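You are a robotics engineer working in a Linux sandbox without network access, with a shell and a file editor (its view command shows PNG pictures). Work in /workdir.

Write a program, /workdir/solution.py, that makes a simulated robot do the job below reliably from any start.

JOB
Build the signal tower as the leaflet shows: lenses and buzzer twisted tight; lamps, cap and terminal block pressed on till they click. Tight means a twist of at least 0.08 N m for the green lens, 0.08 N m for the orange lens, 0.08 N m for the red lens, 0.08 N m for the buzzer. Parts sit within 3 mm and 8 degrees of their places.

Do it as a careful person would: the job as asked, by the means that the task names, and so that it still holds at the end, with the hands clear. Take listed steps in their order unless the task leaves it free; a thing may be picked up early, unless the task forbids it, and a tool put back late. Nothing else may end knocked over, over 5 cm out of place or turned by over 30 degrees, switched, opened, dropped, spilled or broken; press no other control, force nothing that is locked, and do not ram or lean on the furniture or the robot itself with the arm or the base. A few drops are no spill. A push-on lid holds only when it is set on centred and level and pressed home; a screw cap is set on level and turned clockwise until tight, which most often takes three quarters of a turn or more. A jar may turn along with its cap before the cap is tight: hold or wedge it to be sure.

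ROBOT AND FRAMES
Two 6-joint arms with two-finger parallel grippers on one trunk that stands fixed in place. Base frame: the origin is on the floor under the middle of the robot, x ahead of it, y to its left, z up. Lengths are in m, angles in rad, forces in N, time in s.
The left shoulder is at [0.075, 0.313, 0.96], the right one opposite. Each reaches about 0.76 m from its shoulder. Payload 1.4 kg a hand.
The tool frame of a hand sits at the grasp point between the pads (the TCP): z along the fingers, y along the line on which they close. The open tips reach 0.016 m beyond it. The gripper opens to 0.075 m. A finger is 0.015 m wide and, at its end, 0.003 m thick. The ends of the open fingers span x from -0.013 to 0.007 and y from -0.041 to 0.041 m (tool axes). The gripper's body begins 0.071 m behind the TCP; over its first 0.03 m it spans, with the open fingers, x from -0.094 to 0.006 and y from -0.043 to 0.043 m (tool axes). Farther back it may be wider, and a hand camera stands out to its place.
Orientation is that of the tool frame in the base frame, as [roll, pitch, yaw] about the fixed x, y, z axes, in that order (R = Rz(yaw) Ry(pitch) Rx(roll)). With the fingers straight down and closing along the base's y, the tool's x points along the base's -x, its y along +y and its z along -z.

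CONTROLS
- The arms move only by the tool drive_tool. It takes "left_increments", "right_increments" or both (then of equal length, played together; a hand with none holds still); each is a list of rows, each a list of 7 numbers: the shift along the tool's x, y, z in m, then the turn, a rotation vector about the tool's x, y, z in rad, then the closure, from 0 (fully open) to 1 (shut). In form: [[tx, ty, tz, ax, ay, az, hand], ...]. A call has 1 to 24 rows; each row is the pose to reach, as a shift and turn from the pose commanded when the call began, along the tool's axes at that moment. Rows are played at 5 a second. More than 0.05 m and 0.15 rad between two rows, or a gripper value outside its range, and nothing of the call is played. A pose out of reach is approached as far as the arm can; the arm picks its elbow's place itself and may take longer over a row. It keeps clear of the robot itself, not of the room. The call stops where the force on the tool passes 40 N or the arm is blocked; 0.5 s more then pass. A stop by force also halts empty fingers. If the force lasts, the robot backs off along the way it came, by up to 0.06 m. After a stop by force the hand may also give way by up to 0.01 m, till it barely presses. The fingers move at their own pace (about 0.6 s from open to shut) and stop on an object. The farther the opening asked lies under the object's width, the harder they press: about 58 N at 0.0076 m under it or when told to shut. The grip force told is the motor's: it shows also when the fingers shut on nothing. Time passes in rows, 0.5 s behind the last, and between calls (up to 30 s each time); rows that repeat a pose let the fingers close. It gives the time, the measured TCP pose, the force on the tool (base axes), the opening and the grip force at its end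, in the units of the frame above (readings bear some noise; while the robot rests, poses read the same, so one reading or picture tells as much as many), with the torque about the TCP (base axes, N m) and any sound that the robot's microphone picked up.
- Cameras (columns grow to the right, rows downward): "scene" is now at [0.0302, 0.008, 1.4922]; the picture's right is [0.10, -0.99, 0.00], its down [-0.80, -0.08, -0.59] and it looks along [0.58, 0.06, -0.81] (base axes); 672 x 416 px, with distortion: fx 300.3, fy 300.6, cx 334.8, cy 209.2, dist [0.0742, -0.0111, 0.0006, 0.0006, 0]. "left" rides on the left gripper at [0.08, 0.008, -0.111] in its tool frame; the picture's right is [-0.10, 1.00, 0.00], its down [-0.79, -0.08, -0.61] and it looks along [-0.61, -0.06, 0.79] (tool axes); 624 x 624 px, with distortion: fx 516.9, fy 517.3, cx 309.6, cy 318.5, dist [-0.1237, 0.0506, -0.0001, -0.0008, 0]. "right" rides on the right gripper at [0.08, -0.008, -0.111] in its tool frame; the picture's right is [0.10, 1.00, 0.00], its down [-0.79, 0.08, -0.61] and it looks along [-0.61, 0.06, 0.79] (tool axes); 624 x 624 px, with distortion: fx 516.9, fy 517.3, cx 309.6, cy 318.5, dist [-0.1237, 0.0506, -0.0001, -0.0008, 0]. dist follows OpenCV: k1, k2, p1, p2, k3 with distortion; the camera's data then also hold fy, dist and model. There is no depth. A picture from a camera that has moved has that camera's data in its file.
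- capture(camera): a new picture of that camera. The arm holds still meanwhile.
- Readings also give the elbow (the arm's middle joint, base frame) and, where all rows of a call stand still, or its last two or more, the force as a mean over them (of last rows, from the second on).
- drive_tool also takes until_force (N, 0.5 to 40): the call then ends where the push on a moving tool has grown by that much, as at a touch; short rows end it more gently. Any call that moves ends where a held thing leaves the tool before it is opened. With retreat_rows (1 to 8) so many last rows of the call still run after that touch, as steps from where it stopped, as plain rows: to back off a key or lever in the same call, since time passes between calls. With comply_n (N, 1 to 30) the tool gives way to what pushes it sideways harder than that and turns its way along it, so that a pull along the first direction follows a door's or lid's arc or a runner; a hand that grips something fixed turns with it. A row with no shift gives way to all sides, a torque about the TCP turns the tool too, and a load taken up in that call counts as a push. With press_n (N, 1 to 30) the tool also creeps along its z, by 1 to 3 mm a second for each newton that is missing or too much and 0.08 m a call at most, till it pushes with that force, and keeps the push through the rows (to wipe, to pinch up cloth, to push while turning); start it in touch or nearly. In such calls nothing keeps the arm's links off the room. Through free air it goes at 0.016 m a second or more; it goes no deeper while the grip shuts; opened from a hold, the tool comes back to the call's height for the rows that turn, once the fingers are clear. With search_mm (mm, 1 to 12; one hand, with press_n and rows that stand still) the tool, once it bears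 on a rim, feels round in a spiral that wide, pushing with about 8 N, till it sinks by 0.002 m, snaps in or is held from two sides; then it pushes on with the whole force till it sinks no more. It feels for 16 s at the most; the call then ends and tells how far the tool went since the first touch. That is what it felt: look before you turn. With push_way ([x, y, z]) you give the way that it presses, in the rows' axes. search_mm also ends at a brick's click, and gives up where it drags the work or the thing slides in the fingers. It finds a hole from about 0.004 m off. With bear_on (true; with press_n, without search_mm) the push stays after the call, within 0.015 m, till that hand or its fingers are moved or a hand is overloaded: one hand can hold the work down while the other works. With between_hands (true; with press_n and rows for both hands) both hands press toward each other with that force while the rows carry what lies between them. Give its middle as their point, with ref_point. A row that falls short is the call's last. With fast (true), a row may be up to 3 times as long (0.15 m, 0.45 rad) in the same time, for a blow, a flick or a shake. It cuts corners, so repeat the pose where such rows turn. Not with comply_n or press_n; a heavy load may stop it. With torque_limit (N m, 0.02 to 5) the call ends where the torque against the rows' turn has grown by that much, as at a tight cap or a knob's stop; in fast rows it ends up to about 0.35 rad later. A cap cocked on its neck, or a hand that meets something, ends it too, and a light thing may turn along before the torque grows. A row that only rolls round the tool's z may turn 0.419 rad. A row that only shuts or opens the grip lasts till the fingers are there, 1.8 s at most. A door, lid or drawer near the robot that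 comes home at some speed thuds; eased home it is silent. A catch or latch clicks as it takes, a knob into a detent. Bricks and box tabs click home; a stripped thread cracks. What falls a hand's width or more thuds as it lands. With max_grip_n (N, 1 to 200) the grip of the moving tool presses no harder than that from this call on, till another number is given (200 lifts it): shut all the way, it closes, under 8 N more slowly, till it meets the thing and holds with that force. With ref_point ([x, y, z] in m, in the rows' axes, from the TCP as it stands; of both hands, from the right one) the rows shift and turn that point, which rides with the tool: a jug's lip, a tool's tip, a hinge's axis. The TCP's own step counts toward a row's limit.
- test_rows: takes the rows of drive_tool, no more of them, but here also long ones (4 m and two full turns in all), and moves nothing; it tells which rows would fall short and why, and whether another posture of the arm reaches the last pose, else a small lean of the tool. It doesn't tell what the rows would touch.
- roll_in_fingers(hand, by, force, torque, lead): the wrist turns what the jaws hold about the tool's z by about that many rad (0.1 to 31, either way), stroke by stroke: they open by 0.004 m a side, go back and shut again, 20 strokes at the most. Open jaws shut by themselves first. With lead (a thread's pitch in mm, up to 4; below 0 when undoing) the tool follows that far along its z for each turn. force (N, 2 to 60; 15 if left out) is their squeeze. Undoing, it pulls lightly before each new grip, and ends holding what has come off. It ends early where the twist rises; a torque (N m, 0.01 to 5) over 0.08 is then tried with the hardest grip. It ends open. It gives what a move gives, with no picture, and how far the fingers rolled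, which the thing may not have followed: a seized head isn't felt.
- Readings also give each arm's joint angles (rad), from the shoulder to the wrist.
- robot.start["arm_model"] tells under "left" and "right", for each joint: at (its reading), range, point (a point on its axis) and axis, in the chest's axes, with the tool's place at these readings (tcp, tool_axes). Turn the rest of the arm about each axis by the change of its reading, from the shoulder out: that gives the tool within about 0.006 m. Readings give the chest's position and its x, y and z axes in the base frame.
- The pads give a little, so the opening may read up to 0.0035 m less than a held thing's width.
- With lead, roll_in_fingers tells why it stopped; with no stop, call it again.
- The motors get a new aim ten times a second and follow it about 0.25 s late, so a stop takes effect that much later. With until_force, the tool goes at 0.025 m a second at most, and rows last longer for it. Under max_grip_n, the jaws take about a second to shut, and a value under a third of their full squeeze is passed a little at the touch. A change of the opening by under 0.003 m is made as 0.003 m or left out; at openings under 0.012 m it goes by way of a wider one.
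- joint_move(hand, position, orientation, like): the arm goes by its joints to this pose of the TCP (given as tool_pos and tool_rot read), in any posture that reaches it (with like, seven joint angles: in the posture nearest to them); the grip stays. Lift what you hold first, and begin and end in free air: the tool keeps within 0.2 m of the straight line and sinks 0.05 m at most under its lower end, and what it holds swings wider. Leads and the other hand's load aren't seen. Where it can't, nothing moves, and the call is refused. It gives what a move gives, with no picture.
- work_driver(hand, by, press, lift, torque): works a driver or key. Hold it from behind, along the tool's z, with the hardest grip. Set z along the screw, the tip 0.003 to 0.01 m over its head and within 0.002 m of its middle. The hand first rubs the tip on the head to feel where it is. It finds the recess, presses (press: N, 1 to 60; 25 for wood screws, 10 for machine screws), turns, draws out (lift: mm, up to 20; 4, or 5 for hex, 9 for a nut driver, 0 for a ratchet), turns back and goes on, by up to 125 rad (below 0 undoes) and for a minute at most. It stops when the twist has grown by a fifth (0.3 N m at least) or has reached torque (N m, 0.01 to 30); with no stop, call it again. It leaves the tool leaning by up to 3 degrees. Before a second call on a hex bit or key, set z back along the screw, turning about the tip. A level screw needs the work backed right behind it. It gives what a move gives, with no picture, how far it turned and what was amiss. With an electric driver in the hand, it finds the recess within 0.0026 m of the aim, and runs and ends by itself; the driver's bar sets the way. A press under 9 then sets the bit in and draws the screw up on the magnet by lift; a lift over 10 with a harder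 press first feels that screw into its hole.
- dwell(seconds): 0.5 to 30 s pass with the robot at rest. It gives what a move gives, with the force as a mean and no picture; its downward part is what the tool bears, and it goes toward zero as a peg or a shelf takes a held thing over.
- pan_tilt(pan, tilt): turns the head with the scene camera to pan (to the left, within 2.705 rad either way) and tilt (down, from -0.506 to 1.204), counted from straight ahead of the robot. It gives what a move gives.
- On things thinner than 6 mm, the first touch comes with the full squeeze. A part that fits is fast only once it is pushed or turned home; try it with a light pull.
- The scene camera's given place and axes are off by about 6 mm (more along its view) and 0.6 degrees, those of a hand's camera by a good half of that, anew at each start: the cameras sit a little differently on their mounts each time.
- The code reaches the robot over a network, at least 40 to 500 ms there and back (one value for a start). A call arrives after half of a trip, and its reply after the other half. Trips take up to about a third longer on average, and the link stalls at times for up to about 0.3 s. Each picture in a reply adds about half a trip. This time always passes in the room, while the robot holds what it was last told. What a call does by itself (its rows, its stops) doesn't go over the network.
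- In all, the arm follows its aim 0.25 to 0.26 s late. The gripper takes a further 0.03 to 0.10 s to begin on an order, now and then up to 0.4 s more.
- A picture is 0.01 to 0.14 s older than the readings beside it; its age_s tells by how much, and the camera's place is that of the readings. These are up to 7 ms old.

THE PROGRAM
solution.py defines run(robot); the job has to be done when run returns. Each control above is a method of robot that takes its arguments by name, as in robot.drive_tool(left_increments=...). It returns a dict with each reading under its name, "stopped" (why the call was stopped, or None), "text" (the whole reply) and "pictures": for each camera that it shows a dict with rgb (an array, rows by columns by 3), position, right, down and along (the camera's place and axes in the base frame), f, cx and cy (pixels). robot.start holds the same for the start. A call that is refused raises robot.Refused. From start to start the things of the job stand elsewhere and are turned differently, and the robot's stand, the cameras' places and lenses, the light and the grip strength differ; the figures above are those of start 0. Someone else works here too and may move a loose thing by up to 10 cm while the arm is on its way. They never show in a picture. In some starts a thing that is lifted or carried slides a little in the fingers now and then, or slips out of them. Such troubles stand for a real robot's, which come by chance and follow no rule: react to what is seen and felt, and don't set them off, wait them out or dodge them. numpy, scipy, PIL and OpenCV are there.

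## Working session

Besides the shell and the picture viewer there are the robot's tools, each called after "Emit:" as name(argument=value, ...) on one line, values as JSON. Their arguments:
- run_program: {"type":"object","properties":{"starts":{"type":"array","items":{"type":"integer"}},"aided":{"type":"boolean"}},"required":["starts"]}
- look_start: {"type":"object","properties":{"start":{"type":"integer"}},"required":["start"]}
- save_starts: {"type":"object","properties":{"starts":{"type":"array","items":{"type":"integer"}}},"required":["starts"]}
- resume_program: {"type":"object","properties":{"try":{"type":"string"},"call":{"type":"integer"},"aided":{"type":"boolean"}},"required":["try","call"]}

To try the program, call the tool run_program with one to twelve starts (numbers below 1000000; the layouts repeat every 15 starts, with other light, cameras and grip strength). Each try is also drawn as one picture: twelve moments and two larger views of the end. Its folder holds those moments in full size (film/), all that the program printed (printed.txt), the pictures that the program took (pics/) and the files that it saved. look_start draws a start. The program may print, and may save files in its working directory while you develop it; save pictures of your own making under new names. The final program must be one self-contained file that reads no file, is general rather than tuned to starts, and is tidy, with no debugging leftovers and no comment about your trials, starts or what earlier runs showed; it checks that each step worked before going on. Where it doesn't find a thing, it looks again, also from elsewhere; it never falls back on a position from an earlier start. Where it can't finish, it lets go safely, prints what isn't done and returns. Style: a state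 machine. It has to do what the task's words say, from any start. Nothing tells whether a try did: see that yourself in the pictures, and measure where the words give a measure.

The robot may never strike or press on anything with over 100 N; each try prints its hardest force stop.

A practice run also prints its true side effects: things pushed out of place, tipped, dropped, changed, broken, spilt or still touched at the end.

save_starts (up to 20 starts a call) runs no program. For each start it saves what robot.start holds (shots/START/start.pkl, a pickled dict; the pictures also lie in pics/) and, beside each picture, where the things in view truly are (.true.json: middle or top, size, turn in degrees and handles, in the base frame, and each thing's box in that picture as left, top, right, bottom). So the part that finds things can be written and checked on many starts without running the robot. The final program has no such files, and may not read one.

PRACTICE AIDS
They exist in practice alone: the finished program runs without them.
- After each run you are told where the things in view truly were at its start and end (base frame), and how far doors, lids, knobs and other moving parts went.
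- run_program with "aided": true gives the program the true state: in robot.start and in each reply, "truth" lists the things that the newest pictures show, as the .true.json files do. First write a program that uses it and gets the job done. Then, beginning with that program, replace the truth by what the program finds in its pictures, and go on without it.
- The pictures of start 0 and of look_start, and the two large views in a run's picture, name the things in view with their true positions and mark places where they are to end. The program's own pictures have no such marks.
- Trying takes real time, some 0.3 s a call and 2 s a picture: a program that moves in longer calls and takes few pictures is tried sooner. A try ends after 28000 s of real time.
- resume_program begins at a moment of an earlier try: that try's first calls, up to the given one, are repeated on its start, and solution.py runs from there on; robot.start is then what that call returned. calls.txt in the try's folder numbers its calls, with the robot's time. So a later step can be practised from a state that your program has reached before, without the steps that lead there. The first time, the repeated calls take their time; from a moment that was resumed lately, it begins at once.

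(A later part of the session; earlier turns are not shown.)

View /workdir/tmp/a.png

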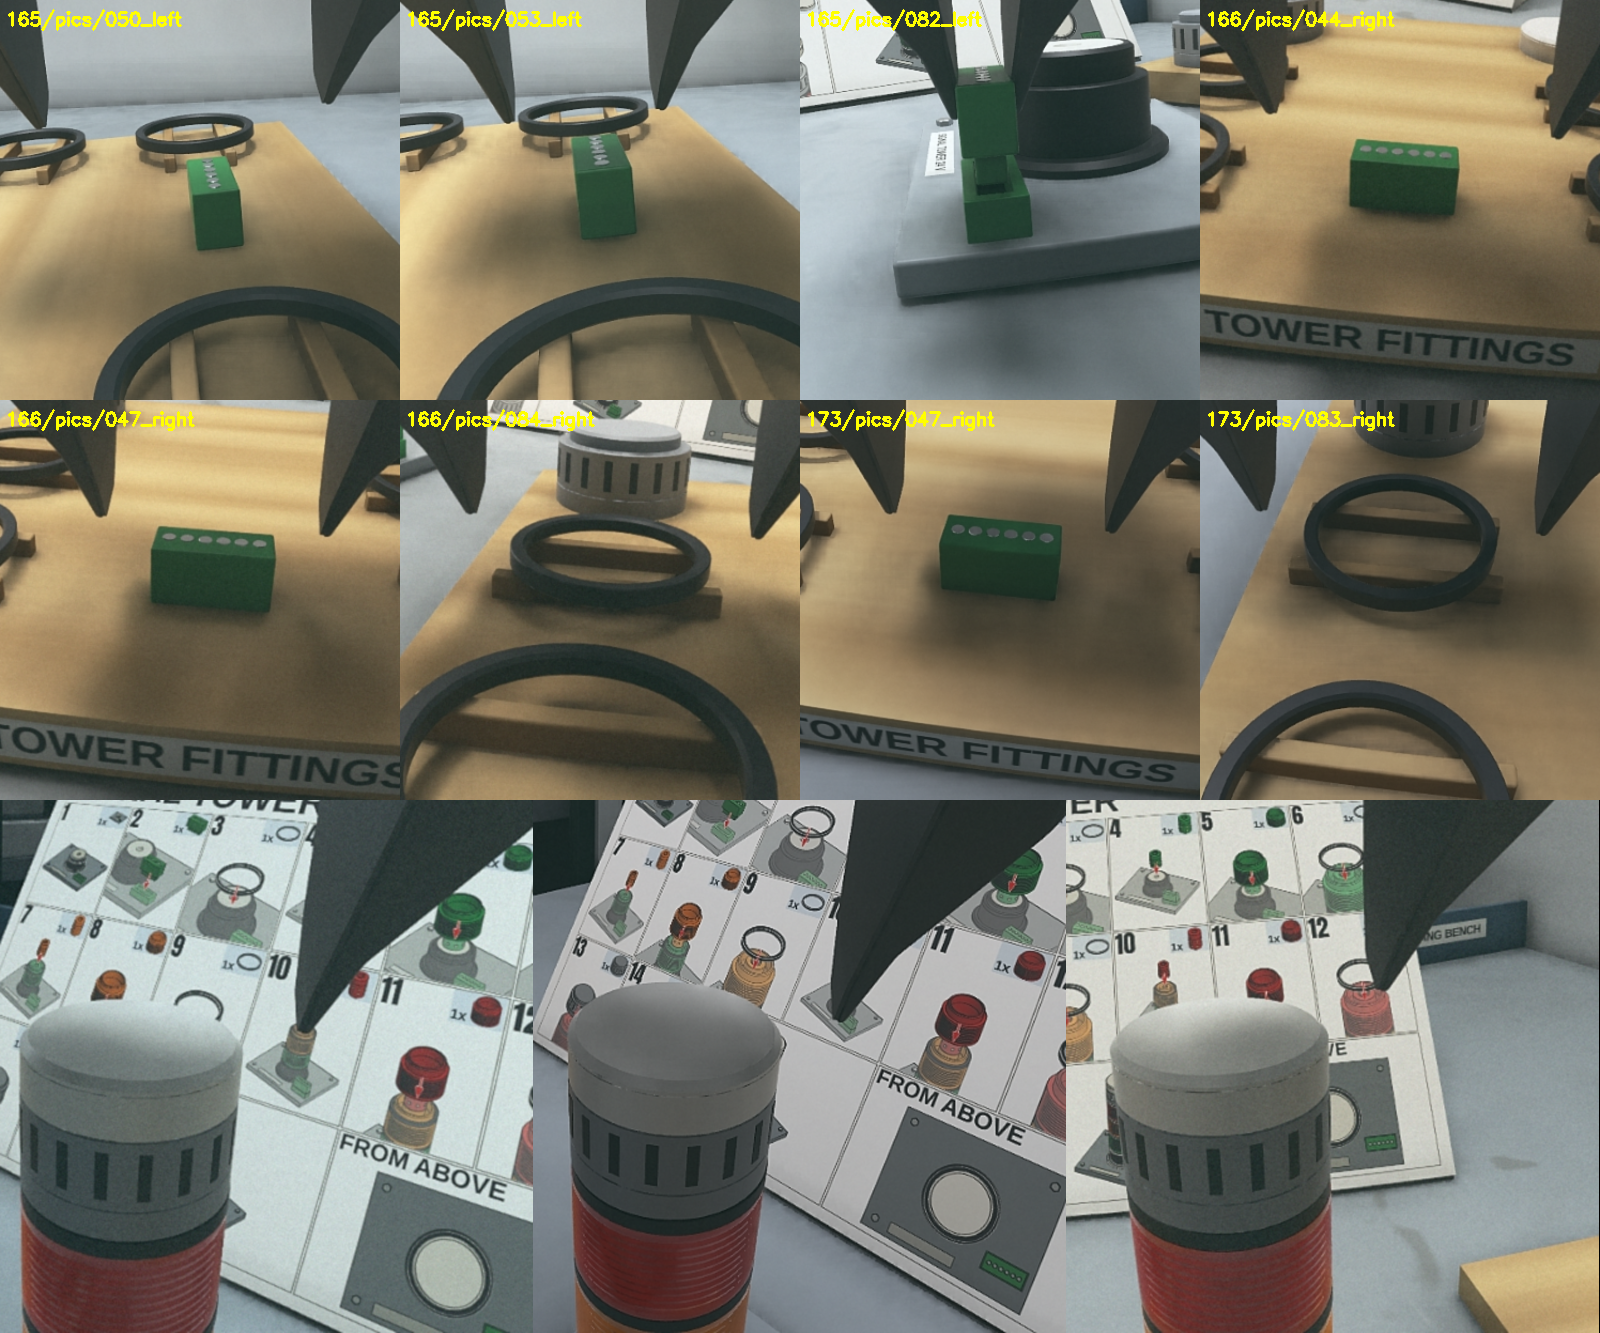

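Emit:
run_program(starts=[177,178,179,180,181,182,183,184,185,186,187,188])

```text
start 177: the program ran to its end; ended at 1012 s after 526 calls; force stops 0; side effects: none; picture: runs/046_start177/film.png
truly, at the start (base frame, m): tower foot middle [0.477, 0.096, 0.765], turned -41.0 degrees; joint ring middle [0.485, -0.115, 0.769], turned -109.0 degrees; joint ring middle [0.427, -0.281, 0.769], turned -109.0 degrees; joint ring middle [0.561, -0.141, 0.769], turned -109.0 degrees; joint ring middle [0.503, -0.307, 0.769], turned -109.0 degrees; green lamp middle [0.468, 0.518, 0.774], turned -95.0 degrees; green lens middle [0.618, 0.329, 0.781], turned -95.0 degrees; orange lamp middle [0.453, 0.342, 0.774], turned -95.0 degrees; orange lens middle [0.54, 0.423, 0.781], turned -95.0 degrees; red lamp middle [0.461, 0.43, 0.774], turned -95.0 degrees; red lens middle [0.632, 0.504, 0.781], turned -95.0 degrees; buzzer middle [0.641, -0.169, 0.776], turned -109.0 degrees; tower cap middle [0.584, -0.335, 0.767], turned -109.0 degrees; terminal block middle [0.456, -0.198, 0.765], turned -109.0 degrees; tower fittings board middle [0.532, -0.224, 0.753], turned -109.0 degrees; tower parts board middle [0.54, 0.423, 0.75], turned -95.0 degrees
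truly, at the end (base frame, m): tower foot middle [0.477, 0.097, 0.765], turned -41.0 degrees; joint ring middle [0.476, 0.096, 0.857], turned -48.0 degrees; joint ring middle [0.477, 0.096, 0.82], turned -103.0 degrees; joint ring middle [0.476, 0.096, 0.894], turned -48.0 degrees; green lens middle [0.477, 0.097, 0.807], turned 57.0 degrees; orange lens middle [0.477, 0.097, 0.844], turned 46.0 degrees; red lamp middle [0.477, 0.097, 0.879], turned -137.0 degrees; red lens middle [0.477, 0.097, 0.881], turned 40.0 degrees; buzzer middle [0.477, 0.097, 0.913], turned 102.0 degrees; tower cap middle [0.477, 0.097, 0.93], turned -61.0 degrees; terminal block middle [0.493, 0.037, 0.768], turned -41.0 degrees; tower fittings board middle [0.532, -0.224, 0.753], turned -109.0 degrees; tower parts board middle [0.54, 0.423, 0.75], turned -95.0 degrees
The tower is built.

start 178: the program ran to its end; ended at 1171 s after 550 calls; force stops 0; side effects: none; picture: runs/046_start178/film.png
truly, at the start (base frame, m): tower foot middle [0.57, 0.03, 0.765], turned 36.0 degrees; joint ring middle [0.464, -0.145, 0.769], turned -113.0 degrees; joint ring middle [0.394, -0.306, 0.769], turned -113.0 degrees; joint ring middle [0.538, -0.177, 0.769], turned -113.0 degrees; joint ring middle [0.468, -0.338, 0.769], turned -113.0 degrees; green lamp middle [0.421, 0.371, 0.774], turned -79.0 degrees; green lens middle [0.617, 0.231, 0.781], turned -79.0 degrees; orange lamp middle [0.455, 0.199, 0.774], turned -79.0 degrees; orange lens middle [0.517, 0.3, 0.781], turned -79.0 degrees; red lamp middle [0.438, 0.285, 0.774], turned -79.0 degrees; red lens middle [0.583, 0.403, 0.781], turned -79.0 degrees; buzzer middle [0.615, -0.21, 0.776], turned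 -113.0 degrees; tower cap middle [0.545, -0.372, 0.767], turned -113.0 degrees; terminal block middle [0.429, -0.225, 0.765], turned -113.0 degrees; tower fittings board middle [0.502, -0.257, 0.753], turned -113.0 degrees; tower parts board middle [0.517, 0.3, 0.75], turned -79.0 degrees
truly, at the end (base frame, m): tower foot middle [0.569, 0.031, 0.765], turned 34.0 degrees; joint ring middle [0.569, 0.03, 0.782], turned -115.0 degrees; joint ring middle [0.569, 0.031, 0.857], turned -59.0 degrees; joint ring middle [0.569, 0.031, 0.82], turned -115.0 degrees; joint ring middle [0.569, 0.031, 0.894], turned -59.0 degrees; green lens middle [0.569, 0.031, 0.807], turned 79.0 degrees; orange lens middle [0.569, 0.031, 0.844], turned 71.0 degrees; red lamp middle [0.569, 0.031, 0.879], turned -107.0 degrees; red lens middle [0.569, 0.031, 0.881], turned 60.0 degrees; buzzer middle [0.569, 0.031, 0.913], turned 90.0 degrees; tower cap middle [0.569, 0.031, 0.93], turned -71.0 degrees; terminal block middle [0.631, 0.032, 0.768], turned -145.0 degrees; tower fittings board middle [0.502, -0.257, 0.753], turned -113.0 degrees; tower parts board middle [0.517, 0.3, 0.75], turned -79.0 degrees
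The tower is built.

start 179: the program ran to its end; ended at 1030 s after 556 calls; force stops 0; side effects: none; picture: runs/046_start179/film.png
truly, at the start (base frame, m): tower foot middle [0.488, 0.16, 0.765], turned 161.0 degrees; joint ring middle [0.334, -0.022, 0.769], turned -89.0 degrees; joint ring middle [0.337, -0.197, 0.769], turned -89.0 degrees; joint ring middle [0.414, -0.02, 0.769], turned -89.0 degrees; joint ring middle [0.417, -0.196, 0.769], turned -89.0 degrees; green lamp middle [0.365, 0.51, 0.774], turned -84.0 degrees; green lens middle [0.548, 0.353, 0.781], turned -84.0 degrees; orange lamp middle [0.384, 0.335, 0.774], turned -84.0 degrees; orange lens middle [0.454, 0.431, 0.781], turned -84.0 degrees; red lamp middle [0.374, 0.422, 0.774], turned -84.0 degrees; red lens middle [0.529, 0.528, 0.781], turned -84.0 degrees; buzzer middle [0.499, -0.018, 0.776], turned -89.0 degrees; tower cap middle [0.502, -0.194, 0.767], turned -89.0 degrees; terminal block middle [0.335, -0.109, 0.765], turned -89.0 degrees; tower fittings board middle [0.415, -0.108, 0.753], turned -89.0 degrees; tower parts board middle [0.454, 0.431, 0.75], turned -84.0 degrees
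truly, at the end (base frame, m): tower foot middle [0.488, 0.16, 0.765], turned 160.0 degrees; joint ring middle [0.488, 0.159, 0.82], turned -35.0 degrees; joint ring middle [0.487, 0.16, 0.894], turned -17.0 degrees; joint ring middle [0.488, 0.16, 0.782], turned -52.0 degrees; joint ring middle [0.487, 0.16, 0.857], turned -51.0 degrees; green lens middle [0.488, 0.16, 0.807], turned 70.0 degrees; orange lens middle [0.488, 0.16, 0.844], turned 58.0 degrees; red lens middle [0.488, 0.16, 0.881], turned 51.0 degrees; buzzer middle [0.488, 0.16, 0.913], turned 109.0 degrees; tower cap middle [0.488, 0.16, 0.93], turned -57.0 degrees; terminal block middle [0.451, 0.21, 0.768], turned -20.0 degrees; tower parts board middle [0.454, 0.431, 0.75], turned -84.0 degrees; tower fittings board middle [0.415, -0.108, 0.753], turned -89.0 degrees
green lamp: it isn't home
green lens: it isn't home
The tower is built.

start 180: the program ran to its end; ended at 1035 s after 555 calls; force stops 0; side effects: none; picture: runs/046_start180/film.png
truly, at the start (base frame, m): tower foot middle [0.528, 0.088, 0.765], turned 159.0 degrees; joint ring middle [0.44, -0.107, 0.769], turned -76.0 degrees; joint ring middle [0.483, -0.278, 0.769], turned -76.0 degrees; joint ring middle [0.517, -0.088, 0.769], turned -76.0 degrees; joint ring middle [0.561, -0.258, 0.769], turned -76.0 degrees; green lamp middle [0.474, 0.488, 0.774], turned -84.0 degrees; green lens middle [0.657, 0.33, 0.781], turned -84.0 degrees; orange lamp middle [0.492, 0.313, 0.774], turned -84.0 degrees; orange lens middle [0.563, 0.409, 0.781], turned -84.0 degrees; red lamp middle [0.483, 0.4, 0.774], turned -84.0 degrees; red lens middle [0.638, 0.505, 0.781], turned -84.0 degrees; buzzer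 middle [0.6, -0.067, 0.776], turned -76.0 degrees; tower cap middle [0.643, -0.238, 0.767], turned -76.0 degrees; terminal block middle [0.461, -0.192, 0.765], turned -76.0 degrees; tower fittings board middle [0.539, -0.173, 0.753], turned -76.0 degrees; tower parts board middle [0.563, 0.409, 0.75], turned -84.0 degrees
truly, at the end (base frame, m): tower foot middle [0.526, 0.089, 0.765], turned 156.0 degrees; joint ring middle [0.526, 0.089, 0.82], turned -60.0 degrees; joint ring middle [0.526, 0.088, 0.894], turned -50.0 degrees; joint ring middle [0.526, 0.088, 0.857], turned -52.0 degrees; green lens middle [0.526, 0.089, 0.807], turned 64.0 degrees; orange lens middle [0.526, 0.089, 0.844], turned 58.0 degrees; red lamp middle [0.526, 0.089, 0.879], turned -124.0 degrees; red lens middle [0.526, 0.089, 0.881], turned 50.0 degrees; buzzer middle [0.526, 0.089, 0.913], turned 120.0 degrees; tower cap middle [0.526, 0.089, 0.93], turned -43.0 degrees; terminal block middle [0.492, 0.141, 0.768], turned -24.0 degrees; tower parts board middle [0.563, 0.409, 0.75], turned -84.0 degrees; tower fittings board middle [0.539, -0.173, 0.753], turned -76.0 degrees
The tower is built.

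start 181: the program ran to its end; ended at 1339 s after 593 calls; force stops 0; side effects: none; picture: runs/046_start181/film.png
truly, at the start (base frame, m): tower foot middle [0.527, 0.091, 0.765], turned -75.0 degrees; joint ring middle [0.362, -0.21, 0.769], turned -63.0 degrees; joint ring middle [0.441, -0.367, 0.769], turned -63.0 degrees; joint ring middle [0.433, -0.174, 0.769], turned -63.0 degrees; joint ring middle [0.512, -0.331, 0.769], turned -63.0 degrees; green lamp middle [0.384, 0.463, 0.774], turned -91.0 degrees; green lens middle [0.546, 0.285, 0.781], turned -91.0 degrees; orange lamp middle [0.381, 0.287, 0.774], turned -91.0 degrees; orange lens middle [0.462, 0.374, 0.781], turned -91.0 degrees; red lamp middle [0.382, 0.375, 0.774], turned -91.0 degrees; red lens middle [0.549, 0.46, 0.781], turned -91.0 degrees; buzzer middle [0.509, -0.136, 0.776], turned -63.0 degrees; tower cap middle [0.588, -0.293, 0.767], turned -63.0 degrees; terminal block middle [0.401, -0.288, 0.765], turned -63.0 degrees; tower fittings board middle [0.473, -0.252, 0.753], turned -63.0 degrees; tower parts board middle [0.462, 0.374, 0.75], turned -91.0 degrees
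truly, at the end (base frame, m): tower foot middle [0.527, 0.091, 0.765], turned -75.0 degrees; joint ring middle [0.527, 0.091, 0.894], turned 6.0 degrees; joint ring middle [0.527, 0.091, 0.857], turned 7.0 degrees; green lens middle [0.527, 0.091, 0.807], turned 53.0 degrees; orange lens middle [0.527, 0.091, 0.844], turned 55.0 degrees; red lens middle [0.527, 0.091, 0.881], turned 47.0 degrees; buzzer middle [0.527, 0.091, 0.913], turned 147.0 degrees; tower cap middle [0.527, 0.091, 0.93], turned -24.0 degrees; terminal block middle [0.507, 0.032, 0.768], turned -76.0 degrees; tower fittings board middle [0.473, -0.252, 0.753], turned -63.0 degrees; tower parts board middle [0.462, 0.374, 0.75], turned -91.0 degrees
buzzer: the left arm stopped: stopped in row 8 (left hand): the held thing left the tool; the commanded pose is now the measured one
buzzer: the left arm stopped: stopped in row 8 (left hand): the held thing left the tool; the commanded pose is now the measured one
The tower is built.

start 182: the program ran to its end; ended at 1162 s after 574 calls; force stops 0; side effects: none; picture: runs/046_start182/film.png
truly, at the start (base frame, m): tower foot middle [0.506, 0.043, 0.765], turned -104.0 degrees; joint ring middle [0.382, -0.191, 0.769], turned -74.0 degrees; joint ring middle [0.429, -0.36, 0.769], turned -74.0 degrees; joint ring middle [0.46, -0.169, 0.769], turned -74.0 degrees; joint ring middle [0.506, -0.339, 0.769], turned -74.0 degrees; green lamp middle [0.382, 0.385, 0.774], turned -91.0 degrees; green lens middle [0.545, 0.206, 0.781], turned -91.0 degrees; orange lamp middle [0.38, 0.209, 0.774], turned -91.0 degrees; orange lens middle [0.461, 0.295, 0.781], turned -91.0 degrees; red lamp middle [0.381, 0.297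, 0.774], turned -91.0 degrees; red lens middle [0.547, 0.382, 0.781], turned -91.0 degrees; buzzer middle [0.541, -0.146, 0.776], turned -74.0 degrees; tower cap middle [0.588, -0.316, 0.767], turned -74.0 degrees; terminal block middle [0.406, -0.275, 0.765], turned -74.0 degrees; tower parts board middle [0.461, 0.295, 0.75], turned -91.0 degrees; tower fittings board middle [0.483, -0.254, 0.753], turned -74.0 degrees
truly, at the end (base frame, m): tower foot middle [0.589, 0.002, 0.765], turned -107.0 degrees; joint ring middle [0.589, 0.002, 0.82], turned -64.0 degrees; joint ring middle [0.588, 0.002, 0.894], turned -63.0 degrees; joint ring middle [0.588, 0.002, 0.782], turned -64.0 degrees; joint ring middle [0.588, 0.003, 0.857], turned -61.0 degrees; green lens middle [0.589, 0.002, 0.807], turned 67.0 degrees; orange lens middle [0.589, 0.002, 0.844], turned 58.0 degrees; red lamp middle [0.589, 0.002, 0.879], turned -121.0 degrees; red lens middle [0.589, 0.002, 0.881], turned 48.0 degrees; buzzer middle [0.589, 0.002, 0.913], turned 115.0 degrees; tower cap middle [0.589, 0.002, 0.93], turned -44.0 degrees; terminal block middle [0.541, -0.038, 0.768], turned -106.0 degrees; tower fittings board middle [0.483, -0.254, 0.753], turned -74.0 degrees; tower parts board middle [0.461, 0.295, 0.75], turned -91.0 degrees
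terminal block: the tower isn't where it was
The tower is built.

start 183: the program ran to its end; ended at 1137 s after 573 calls; force stops 0; side effects: none; picture: runs/046_start183/film.png
truly, at the start (base frame, m): tower foot middle [0.555, 0.013, 0.765], turned -5.0 degrees; joint ring middle [0.363, -0.243, 0.769], turned -66.0 degrees; joint ring middle [0.433, -0.404, 0.769], turned -66.0 degrees; joint ring middle [0.436, -0.211, 0.769], turned -66.0 degrees; joint ring middle [0.506, -0.373, 0.769], turned -66.0 degrees; green lamp middle [0.463, 0.366, 0.774], turned -85.0 degrees; green lens middle [0.641, 0.204, 0.781], turned -85.0 degrees; orange lamp middle [0.477, 0.191, 0.774], turned -85.0 degrees; orange lens middle [0.549, 0.285, 0.781], turned -85.0 degrees; red lamp middle [0.47, 0.278, 0.774], turned -85.0 degrees; red lens middle [0.627, 0.379, 0.781], turned -85.0 degrees; buzzer middle [0.514, -0.177, 0.776], turned -66.0 degrees; tower cap middle [0.584, -0.338, 0.767], turned -66.0 degrees; terminal block middle [0.398, -0.324, 0.765], turned -66.0 degrees; tower fittings board middle [0.471, -0.292, 0.753], turned -66.0 degrees; tower parts board middle [0.549, 0.285, 0.75], turned -85.0 degrees
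truly, at the end (base frame, m): tower foot middle [0.555, 0.014, 0.765], turned -6.0 degrees; joint ring middle [0.555, 0.013, 0.82], turned -57.0 degrees; joint ring middle [0.555, 0.013, 0.894], turned -2.0 degrees; joint ring middle [0.555, 0.014, 0.857], turned -1.0 degrees; green lens middle [0.555, 0.014, 0.807], turned 74.0 degrees; orange lens middle [0.555, 0.014, 0.844], turned 66.0 degrees; red lamp middle [0.555, 0.014, 0.879], turned -112.0 degrees; red lens middle [0.555, 0.014, 0.881], turned 57.0 degrees; buzzer middle [0.555, 0.014, 0.913], turned 131.0 degrees; tower cap middle [0.555, 0.014, 0.93], turned -38.0 degrees; terminal block middle [0.603, -0.025, 0.768], turned -6.0 degrees; tower fittings board middle [0.471, -0.292, 0.753], turned -66.0 degrees; tower parts board middle [0.549, 0.285, 0.75], turned -85.0 degrees
cap: it isn't where it was
The tower is built.

start 184: the program ran to its end; ended at 1226 s after 613 calls; force stops 0; side effects: none; picture: runs/046_start184/film.png
truly, at the start (base frame, m): tower foot middle [0.422, 0.141, 0.765], turned 67.0 degrees; joint ring middle [0.407, -0.098, 0.769], turned -107.0 degrees; joint ring middle [0.356, -0.266, 0.769], turned -107.0 degrees; joint ring middle [0.483, -0.121, 0.769], turned -107.0 degrees; joint ring middle [0.433, -0.289, 0.769], turned -107.0 degrees; green lamp middle [0.397, 0.518, 0.774], turned -97.0 degrees; green lens middle [0.54, 0.324, 0.781], turned -97.0 degrees; orange lamp middle [0.376, 0.343, 0.774], turned -97.0 degrees; orange lens middle [0.466, 0.421, 0.781], turned -97.0 degrees; red lamp middle [0.387, 0.431, 0.774], turned -97.0 degrees; red lens middle [0.561, 0.498, 0.781], turned -97.0 degrees; buzzer middle [0.565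, -0.145, 0.776], turned -107.0 degrees; tower cap middle [0.514, -0.314, 0.767], turned -107.0 degrees; terminal block middle [0.382, -0.182, 0.765], turned -107.0 degrees; tower parts board middle [0.466, 0.421, 0.75], turned -97.0 degrees; tower fittings board middle [0.458, -0.205, 0.753], turned -107.0 degrees
truly, at the end (base frame, m): tower foot middle [0.421, 0.141, 0.765], turned 65.0 degrees; joint ring middle [0.421, 0.141, 0.782], turned -96.0 degrees; joint ring middle [0.421, 0.141, 0.857], turned -39.0 degrees; joint ring middle [0.421, 0.14, 0.82], turned -40.0 degrees; joint ring middle [0.422, 0.141, 0.894], turned -40.0 degrees; green lens middle [0.421, 0.141, 0.807], turned 55.0 degrees; orange lens middle [0.421, 0.141, 0.844], turned 41.0 degrees; red lamp middle [0.421, 0.141, 0.879], turned -145.0 degrees; red lens middle [0.421, 0.141, 0.881], turned 36.0 degrees; buzzer middle [0.421, 0.141, 0.913], turned 106.0 degrees; tower cap middle [0.421, 0.141, 0.93], turned -55.0 degrees; terminal block middle [0.474, 0.174, 0.768], turned -116.0 degrees; tower parts board middle [0.466, 0.421, 0.75], turned -97.0 degrees; tower fittings board middle [0.458, -0.205, 0.753], turned -107.0 degrees
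The tower is built.

start 185: the program ran to its end; ended at 1050 s after 569 calls; force stops 0; side effects: none; picture: runs/046_start185/film.png
truly, at the start (base frame, m): tower foot middle [0.502, 0.197, 0.765], turned 89.0 degrees; joint ring middle [0.355, 0.052, 0.769], turned -99.0 degrees; joint ring middle [0.327, -0.122, 0.769], turned -99.0 degrees; joint ring middle [0.434, 0.039, 0.769], turned -99.0 degrees; joint ring middle [0.406, -0.134, 0.769], turned -99.0 degrees; green lamp middle [0.418, 0.546, 0.774], turned -89.0 degrees; green lens middle [0.585, 0.371, 0.781], turned -89.0 degrees; orange lamp middle [0.42, 0.37, 0.774], turned -89.0 degrees; orange lens middle [0.499, 0.458, 0.781], turned -89.0 degrees; red lamp middle [0.419, 0.458, 0.774], turned -89.0 degrees; red lens middle [0.583, 0.547, 0.781], turned -89.0 degrees; buzzer middle [0.518, 0.026, 0.776], turned -99.0 degrees; tower cap middle [0.49, -0.148, 0.767], turned -99.0 degrees; terminal block middle [0.341, -0.035, 0.765], turned -99.0 degrees; tower parts board middle [0.499, 0.458, 0.75], turned -89.0 degrees; tower fittings board middle [0.42, -0.048, 0.753], turned -99.0 degrees
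truly, at the end (base frame, m): tower foot middle [0.51, 0.189, 0.765], turned 87.0 degrees; joint ring middle [0.509, 0.19, 0.82], turned -50.0 degrees; joint ring middle [0.509, 0.189, 0.894], turned -31.0 degrees; joint ring middle [0.509, 0.19, 0.782], turned -105.0 degrees; joint ring middle [0.51, 0.19, 0.857], turned -48.0 degrees; green lens middle [0.51, 0.189, 0.807], turned 69.0 degrees; orange lens middle [0.51, 0.189, 0.844], turned 57.0 degrees; red lens middle [0.51, 0.189, 0.881], turned 51.0 degrees; buzzer middle [0.51, 0.189, 0.913], turned 99.0 degrees; tower cap middle [0.51, 0.189, 0.93], turned -68.0 degrees; terminal block middle [0.546, 0.24, 0.768], turned -92.0 degrees; tower parts board middle [0.499, 0.458, 0.75], turned -89.0 degrees; tower fittings board middle [0.42, -0.048, 0.753], turned -99.0 degrees
terminal block: the foot had to be moved
The tower is built.

start 186: the program ran to its end; ended at 1202 s after 631 calls; force stops 0; side effects: none; picture: runs/046_start186/film.png
truly, at the start (base frame, m): tower foot middle [0.521, 0.022, 0.765], turned 3.0 degrees; joint ring middle [0.415, -0.26, 0.769], turned -76.0 degrees; joint ring middle [0.459, -0.43, 0.769], turned -76.0 degrees; joint ring middle [0.493, -0.24, 0.769], turned -76.0 degrees; joint ring middle [0.537, -0.411, 0.769], turned -76.0 degrees; green lamp middle [0.453, 0.415, 0.774], turned -102.0 degrees; green lens middle [0.576, 0.207, 0.781], turned -102.0 degrees; orange lamp middle [0.415, 0.243, 0.774], turned -102.0 degrees; orange lens middle [0.512, 0.312, 0.781], turned -102.0 degrees; red lamp middle [0.434, 0.329, 0.774], turned -102.0 degrees; red lens middle [0.614, 0.379, 0.781], turned -102.0 degrees; buzzer middle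 [0.575, -0.219, 0.776], turned -76.0 degrees; tower cap middle [0.619, -0.389, 0.767], turned -76.0 degrees; terminal block middle [0.438, -0.345, 0.765], turned -76.0 degrees; tower parts board middle [0.512, 0.312, 0.75], turned -102.0 degrees; tower fittings board middle [0.515, -0.325, 0.753], turned -76.0 degrees
truly, at the end (base frame, m): tower foot middle [0.521, 0.024, 0.765], turned 0.0 degrees; joint ring middle [0.52, 0.024, 0.82], turned -57.0 degrees; joint ring middle [0.52, 0.024, 0.894], turned 1.0 degrees; joint ring middle [0.521, 0.024, 0.857], turned -55.0 degrees; green lens middle [0.521, 0.024, 0.807], turned 54.0 degrees; orange lens middle [0.521, 0.024, 0.844], turned 44.0 degrees; red lamp middle [0.52, 0.024, 0.879], turned -138.0 degrees; red lens middle [0.521, 0.024, 0.881], turned 38.0 degrees; buzzer middle [0.521, 0.024, 0.913], turned 131.0 degrees; tower cap middle [0.521, 0.024, 0.93], turned -31.0 degrees; terminal block middle [0.573, -0.01, 0.768], turned 1.0 degrees; tower fittings board middle [0.515, -0.325, 0.753], turned -76.0 degrees; tower parts board middle [0.512, 0.312, 0.75], turned -102.0 degrees
green lamp: it isn't home
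The tower is built.

start 187: the program ran to its end; ended at 1214 s after 560 calls; force stops 0; side effects: none; picture: runs/046_start187/film.png
truly, at the start (base frame, m): tower foot middle [0.522, 0.024, 0.765], turned -128.0 degrees; joint ring middle [0.451, -0.171, 0.769], turned -94.0 degrees; joint ring middle [0.439, -0.347, 0.769], turned -94.0 degrees; joint ring middle [0.531, -0.177, 0.769], turned -94.0 degrees; joint ring middle [0.518, -0.352, 0.769], turned -94.0 degrees; green lamp middle [0.426, 0.4, 0.774], turned -71.0 degrees; green lens middle [0.639, 0.287, 0.781], turned -71.0 degrees; orange lamp middle [0.483, 0.233, 0.774], turned -71.0 degrees; orange lens middle [0.53, 0.343, 0.781], turned -71.0 degrees; red lamp middle [0.455, 0.317, 0.774], turned -71.0 degrees; red lens middle [0.582, 0.453, 0.781], turned -71.0 degrees; buzzer middle [0.616, -0.183, 0.776], turned -94.0 degrees; tower cap middle [0.604, -0.358, 0.767], turned -94.0 degrees; terminal block middle [0.445, -0.259, 0.765], turned -94.0 degrees; tower parts board middle [0.53, 0.343, 0.75], turned -71.0 degrees; tower fittings board middle [0.525, -0.265, 0.753], turned -94.0 degrees
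truly, at the end (base frame, m): tower foot middle [0.521, 0.025, 0.765], turned -129.0 degrees; joint ring middle [0.521, 0.024, 0.82], turned -55.0 degrees; joint ring middle [0.521, 0.024, 0.894], turned -53.0 degrees; joint ring middle [0.521, 0.024, 0.782], turned -56.0 degrees; joint ring middle [0.521, 0.025, 0.857], turned -54.0 degrees; green lens middle [0.521, 0.025, 0.807], turned 78.0 degrees; orange lens middle [0.521, 0.025, 0.844], turned 72.0 degrees; red lamp middle [0.521, 0.025, 0.879], turned -105.0 degrees; red lens middle [0.521, 0.025, 0.881], turned 61.0 degrees; buzzer middle [0.521, 0.025, 0.913], turned 109.0 degrees; tower cap middle [0.521, 0.025, 0.93], turned -53.0 degrees; terminal block middle [0.462, 0.006, 0.768], turned -129.0 degrees; tower fittings board middle [0.525, -0.265, 0.753], turned -94.0 degrees; tower parts board middle [0.53, 0.343, 0.75], turned -71.0 degrees
The tower is built.

start 188: the program ran to its end; ended at 1118 s after 553 calls; force stops 0; side effects: none; picture: runs/046_start188/film.png
truly, at the start (base frame, m): tower foot middle [0.471, 0.026, 0.765], turned -178.0 degrees; joint ring middle [0.313, -0.171, 0.769], turned -87.0 degrees; joint ring middle [0.323, -0.347, 0.769], turned -87.0 degrees; joint ring middle [0.393, -0.166, 0.769], turned -87.0 degrees; joint ring middle [0.403, -0.342, 0.769], turned -87.0 degrees; green lamp middle [0.326, 0.44, 0.774], turned -72.0 degrees; green lens middle [0.537, 0.324, 0.781], turned -72.0 degrees; orange lamp middle [0.38, 0.273, 0.774], turned -72.0 degrees; orange lens middle [0.429, 0.381, 0.781], turned -72.0 degrees; red lamp middle [0.353, 0.356, 0.774], turned -72.0 degrees; red lens middle [0.482, 0.491, 0.781], turned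 -72.0 degrees; buzzer middle [0.477, -0.161, 0.776], turned -87.0 degrees; tower cap middle [0.488, -0.337, 0.767], turned -87.0 degrees; terminal block middle [0.318, -0.259, 0.765], turned -87.0 degrees; tower fittings board middle [0.398, -0.254, 0.753], turned -87.0 degrees; tower parts board middle [0.429, 0.381, 0.75], turned -72.0 degrees
truly, at the end (base frame, m): tower foot middle [0.471, 0.026, 0.765], turned -179.0 degrees; joint ring middle [0.47, 0.026, 0.82], turned -108.0 degrees; joint ring middle [0.471, 0.026, 0.894], turned -51.0 degrees; joint ring middle [0.47, 0.026, 0.782], turned -53.0 degrees; joint ring middle [0.47, 0.026, 0.857], turned -51.0 degrees; green lens middle [0.471, 0.026, 0.807], turned 83.0 degrees; orange lens middle [0.471, 0.026, 0.844], turned 63.0 degrees; red lamp middle [0.47, 0.027, 0.879], turned -115.0 degrees; red lens middle [0.471, 0.026, 0.881], turned 51.0 degrees; buzzer middle [0.471, 0.026, 0.913], turned 114.0 degrees; tower cap middle [0.471, 0.026, 0.93], turned -43.0 degrees; terminal block middle [0.418, 0.059, 0.768], turned 1.0 degrees; tower fittings board middle [0.398, -0.254, 0.753], turned -87.0 degrees; tower parts board middle [0.429, 0.381, 0.75], turned -72.0 degrees
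green lens: it isn't where it was
green lens: it isn't home
The tower is built.
```

```bash
cd /workdir; python3 - <<'E'
import glob,cv2,numpy as np
ims=[]
for d in sorted(glob.glob('runs/046_start*')):
    im=cv2.imread(sorted(glob.glob(d+'/film/*.png'))[-1]); h,w=im.shape[:2]
    im=cv2.resize(im[int(.25*h):int(.8*h),int(.15*w):int(.85*w)],(540,264),interpolation=cv2.INTER_CUBIC); cv2.putText(im,d[-3:],(5,25),0,0.8,(0,255,255),2); ims.append(im)
top=np.vstack([np.hstack(ims[i:i+3]) for i in (0,3,6,9)])
fs=sorted([p for p in glob.glob('runs/046_start181/pics/*.png') if 'scene' not in p],key=lambda p:int(p.split('/')[-1].split('_')[0]))
pick=[fs[int(len(fs)*u)] for u in (0.37,0.55,0.72)]+[fs[-1]]
row=[]
for f in pick:
    im=cv2.resize(cv2.imread(f)[::-1,::-1],(405,405),interpolation=cv2.INTER_AREA); cv2.putText(im,'181 '+f.split('/')[-1],(5,25),0,0.7,(0,255,255),2); row.append(im)
cv2.imwrite('tmp/b.png',np.vstack([top,np.hstack(row)]))
E
md5sum solution.py runs/046_start188/solution.py; grep -n -i "start\b\|trial\|debug\|open(" solution.py | head -20
```

```text
6f27a59e04e64b5c30def2aafd7f5e1a  solution.py
6f27a59e04e64b5c30def2aafd7f5e1a  runs/046_start188/solution.py
49:def difference(goal, start):
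50:    """The shift and turn, as six numbers, that nudge start to goal."""
51:    return np.r_[goal[:3, 3] - start[:3, 3], turn_vector(goal[:3, :3] @ start[:3, :3].T)]
477:    fits = [refine(view, shape, start, guess, spread) for start in starts]
594:    def __init__(self, start, side):
595:        model = start["arm_model"][side]
596:        chest = pose(start["chest position"], np.transpose(start["chest axes"]))
667:        self.chain = Chain(robot.start, side)
679:        self.take_readings(robot.start)
680:        self.mount = inverse(self.read_pose) @ View(robot.start["pictures"][side]).place
881:        start, self.trim = pose(self.tool[:3, 3], goal[:3, :3]), np.zeros(3)
882:        way = unit((goal - start)[:3, 3] * [1, 1, 0])
886:            if self.tool[2, 3] < floor or lead - (self.tool - start)[:3, 3] @ way > 0.014:
888:            self.move(nudged(start, way * lead), force=-3 * UP, least=3)
895:            start, way = self.tool[:3, 3], (goal - self.tool)[:3, 3] * [1, 1, 0]
902:            force += 1.5 if (self.tool[:3, 3] - start) @ unit(way) < 0.005 else 0
1079:        state = self.start
1293:    def start(self):
```

View /workdir/tmp/b.png

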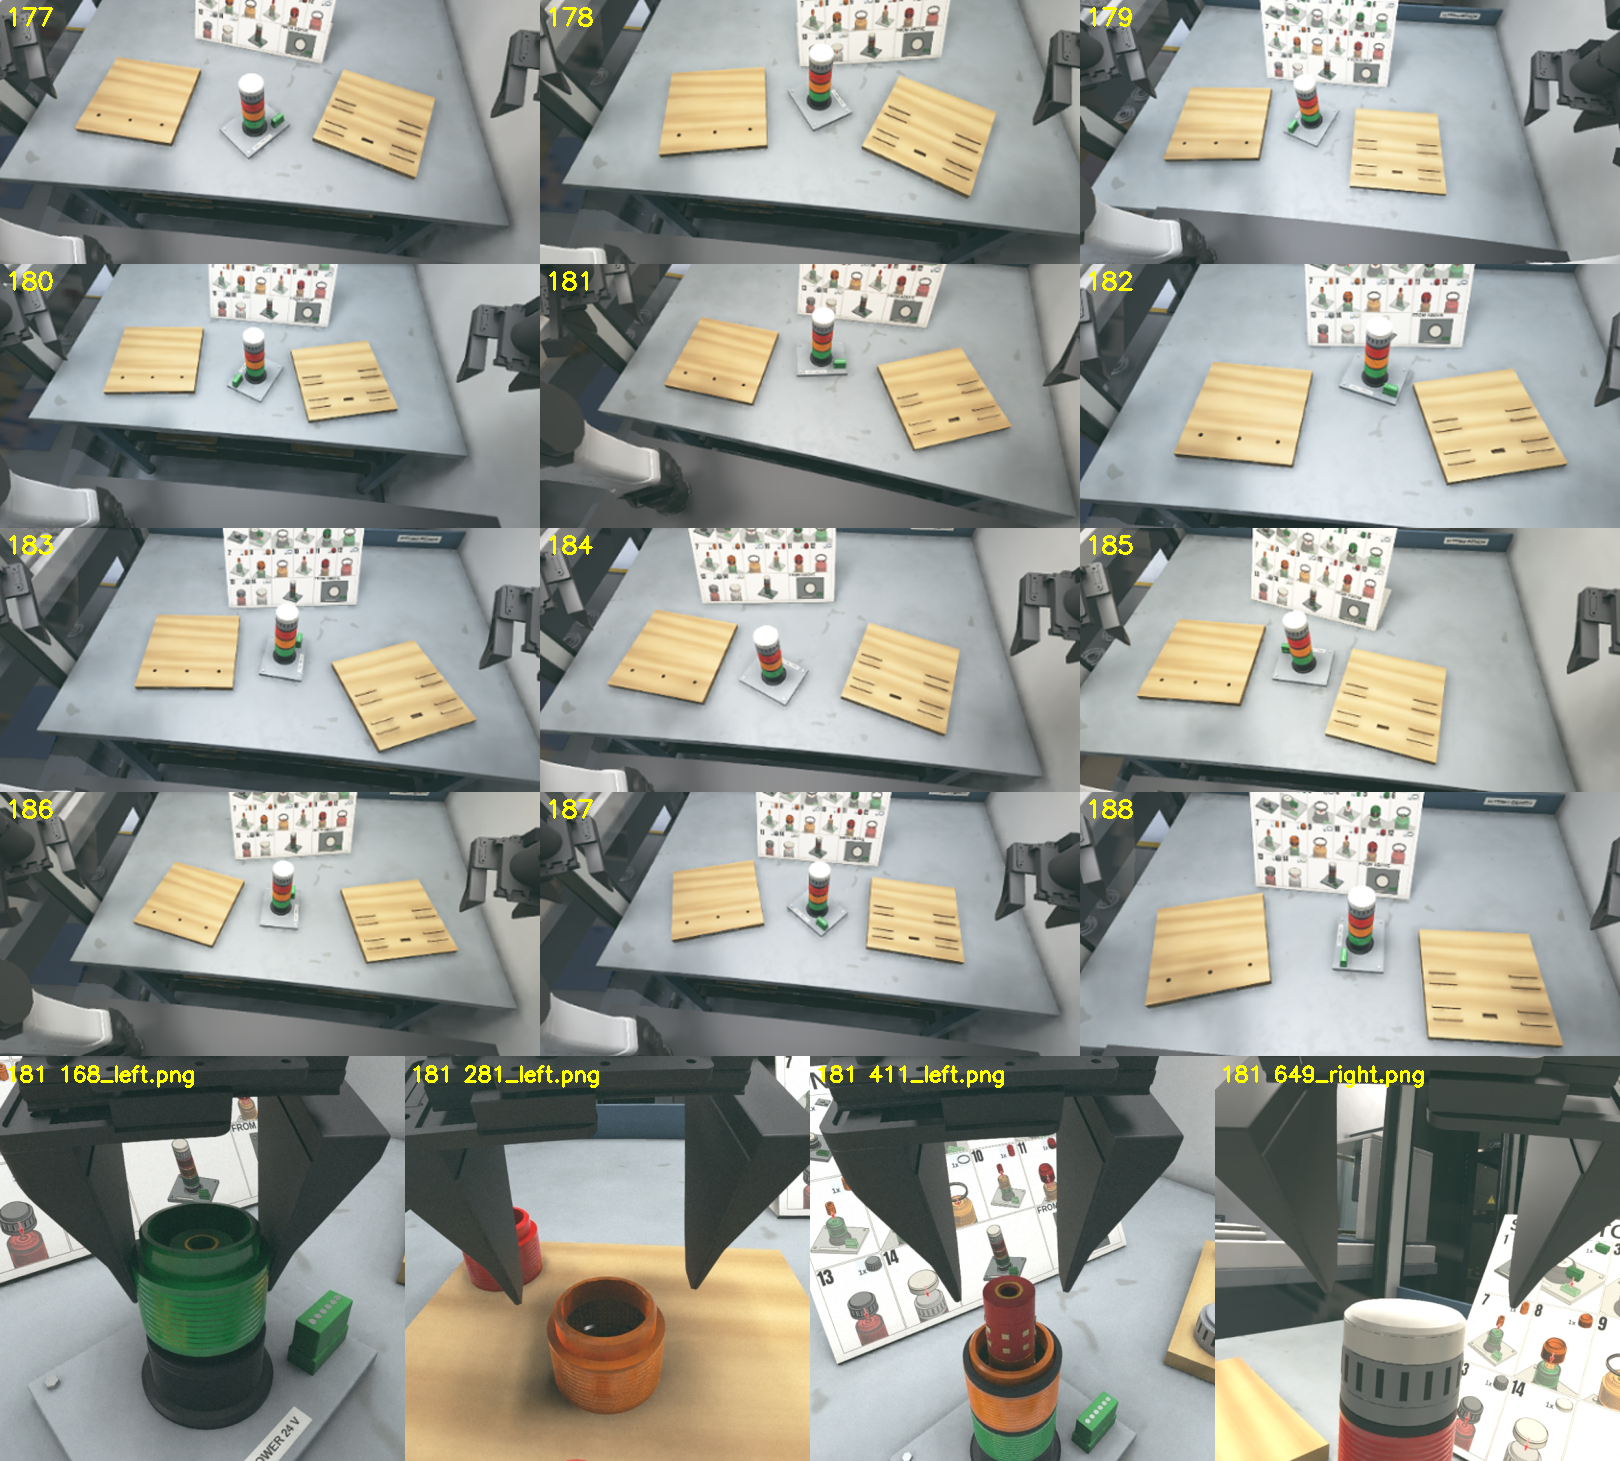

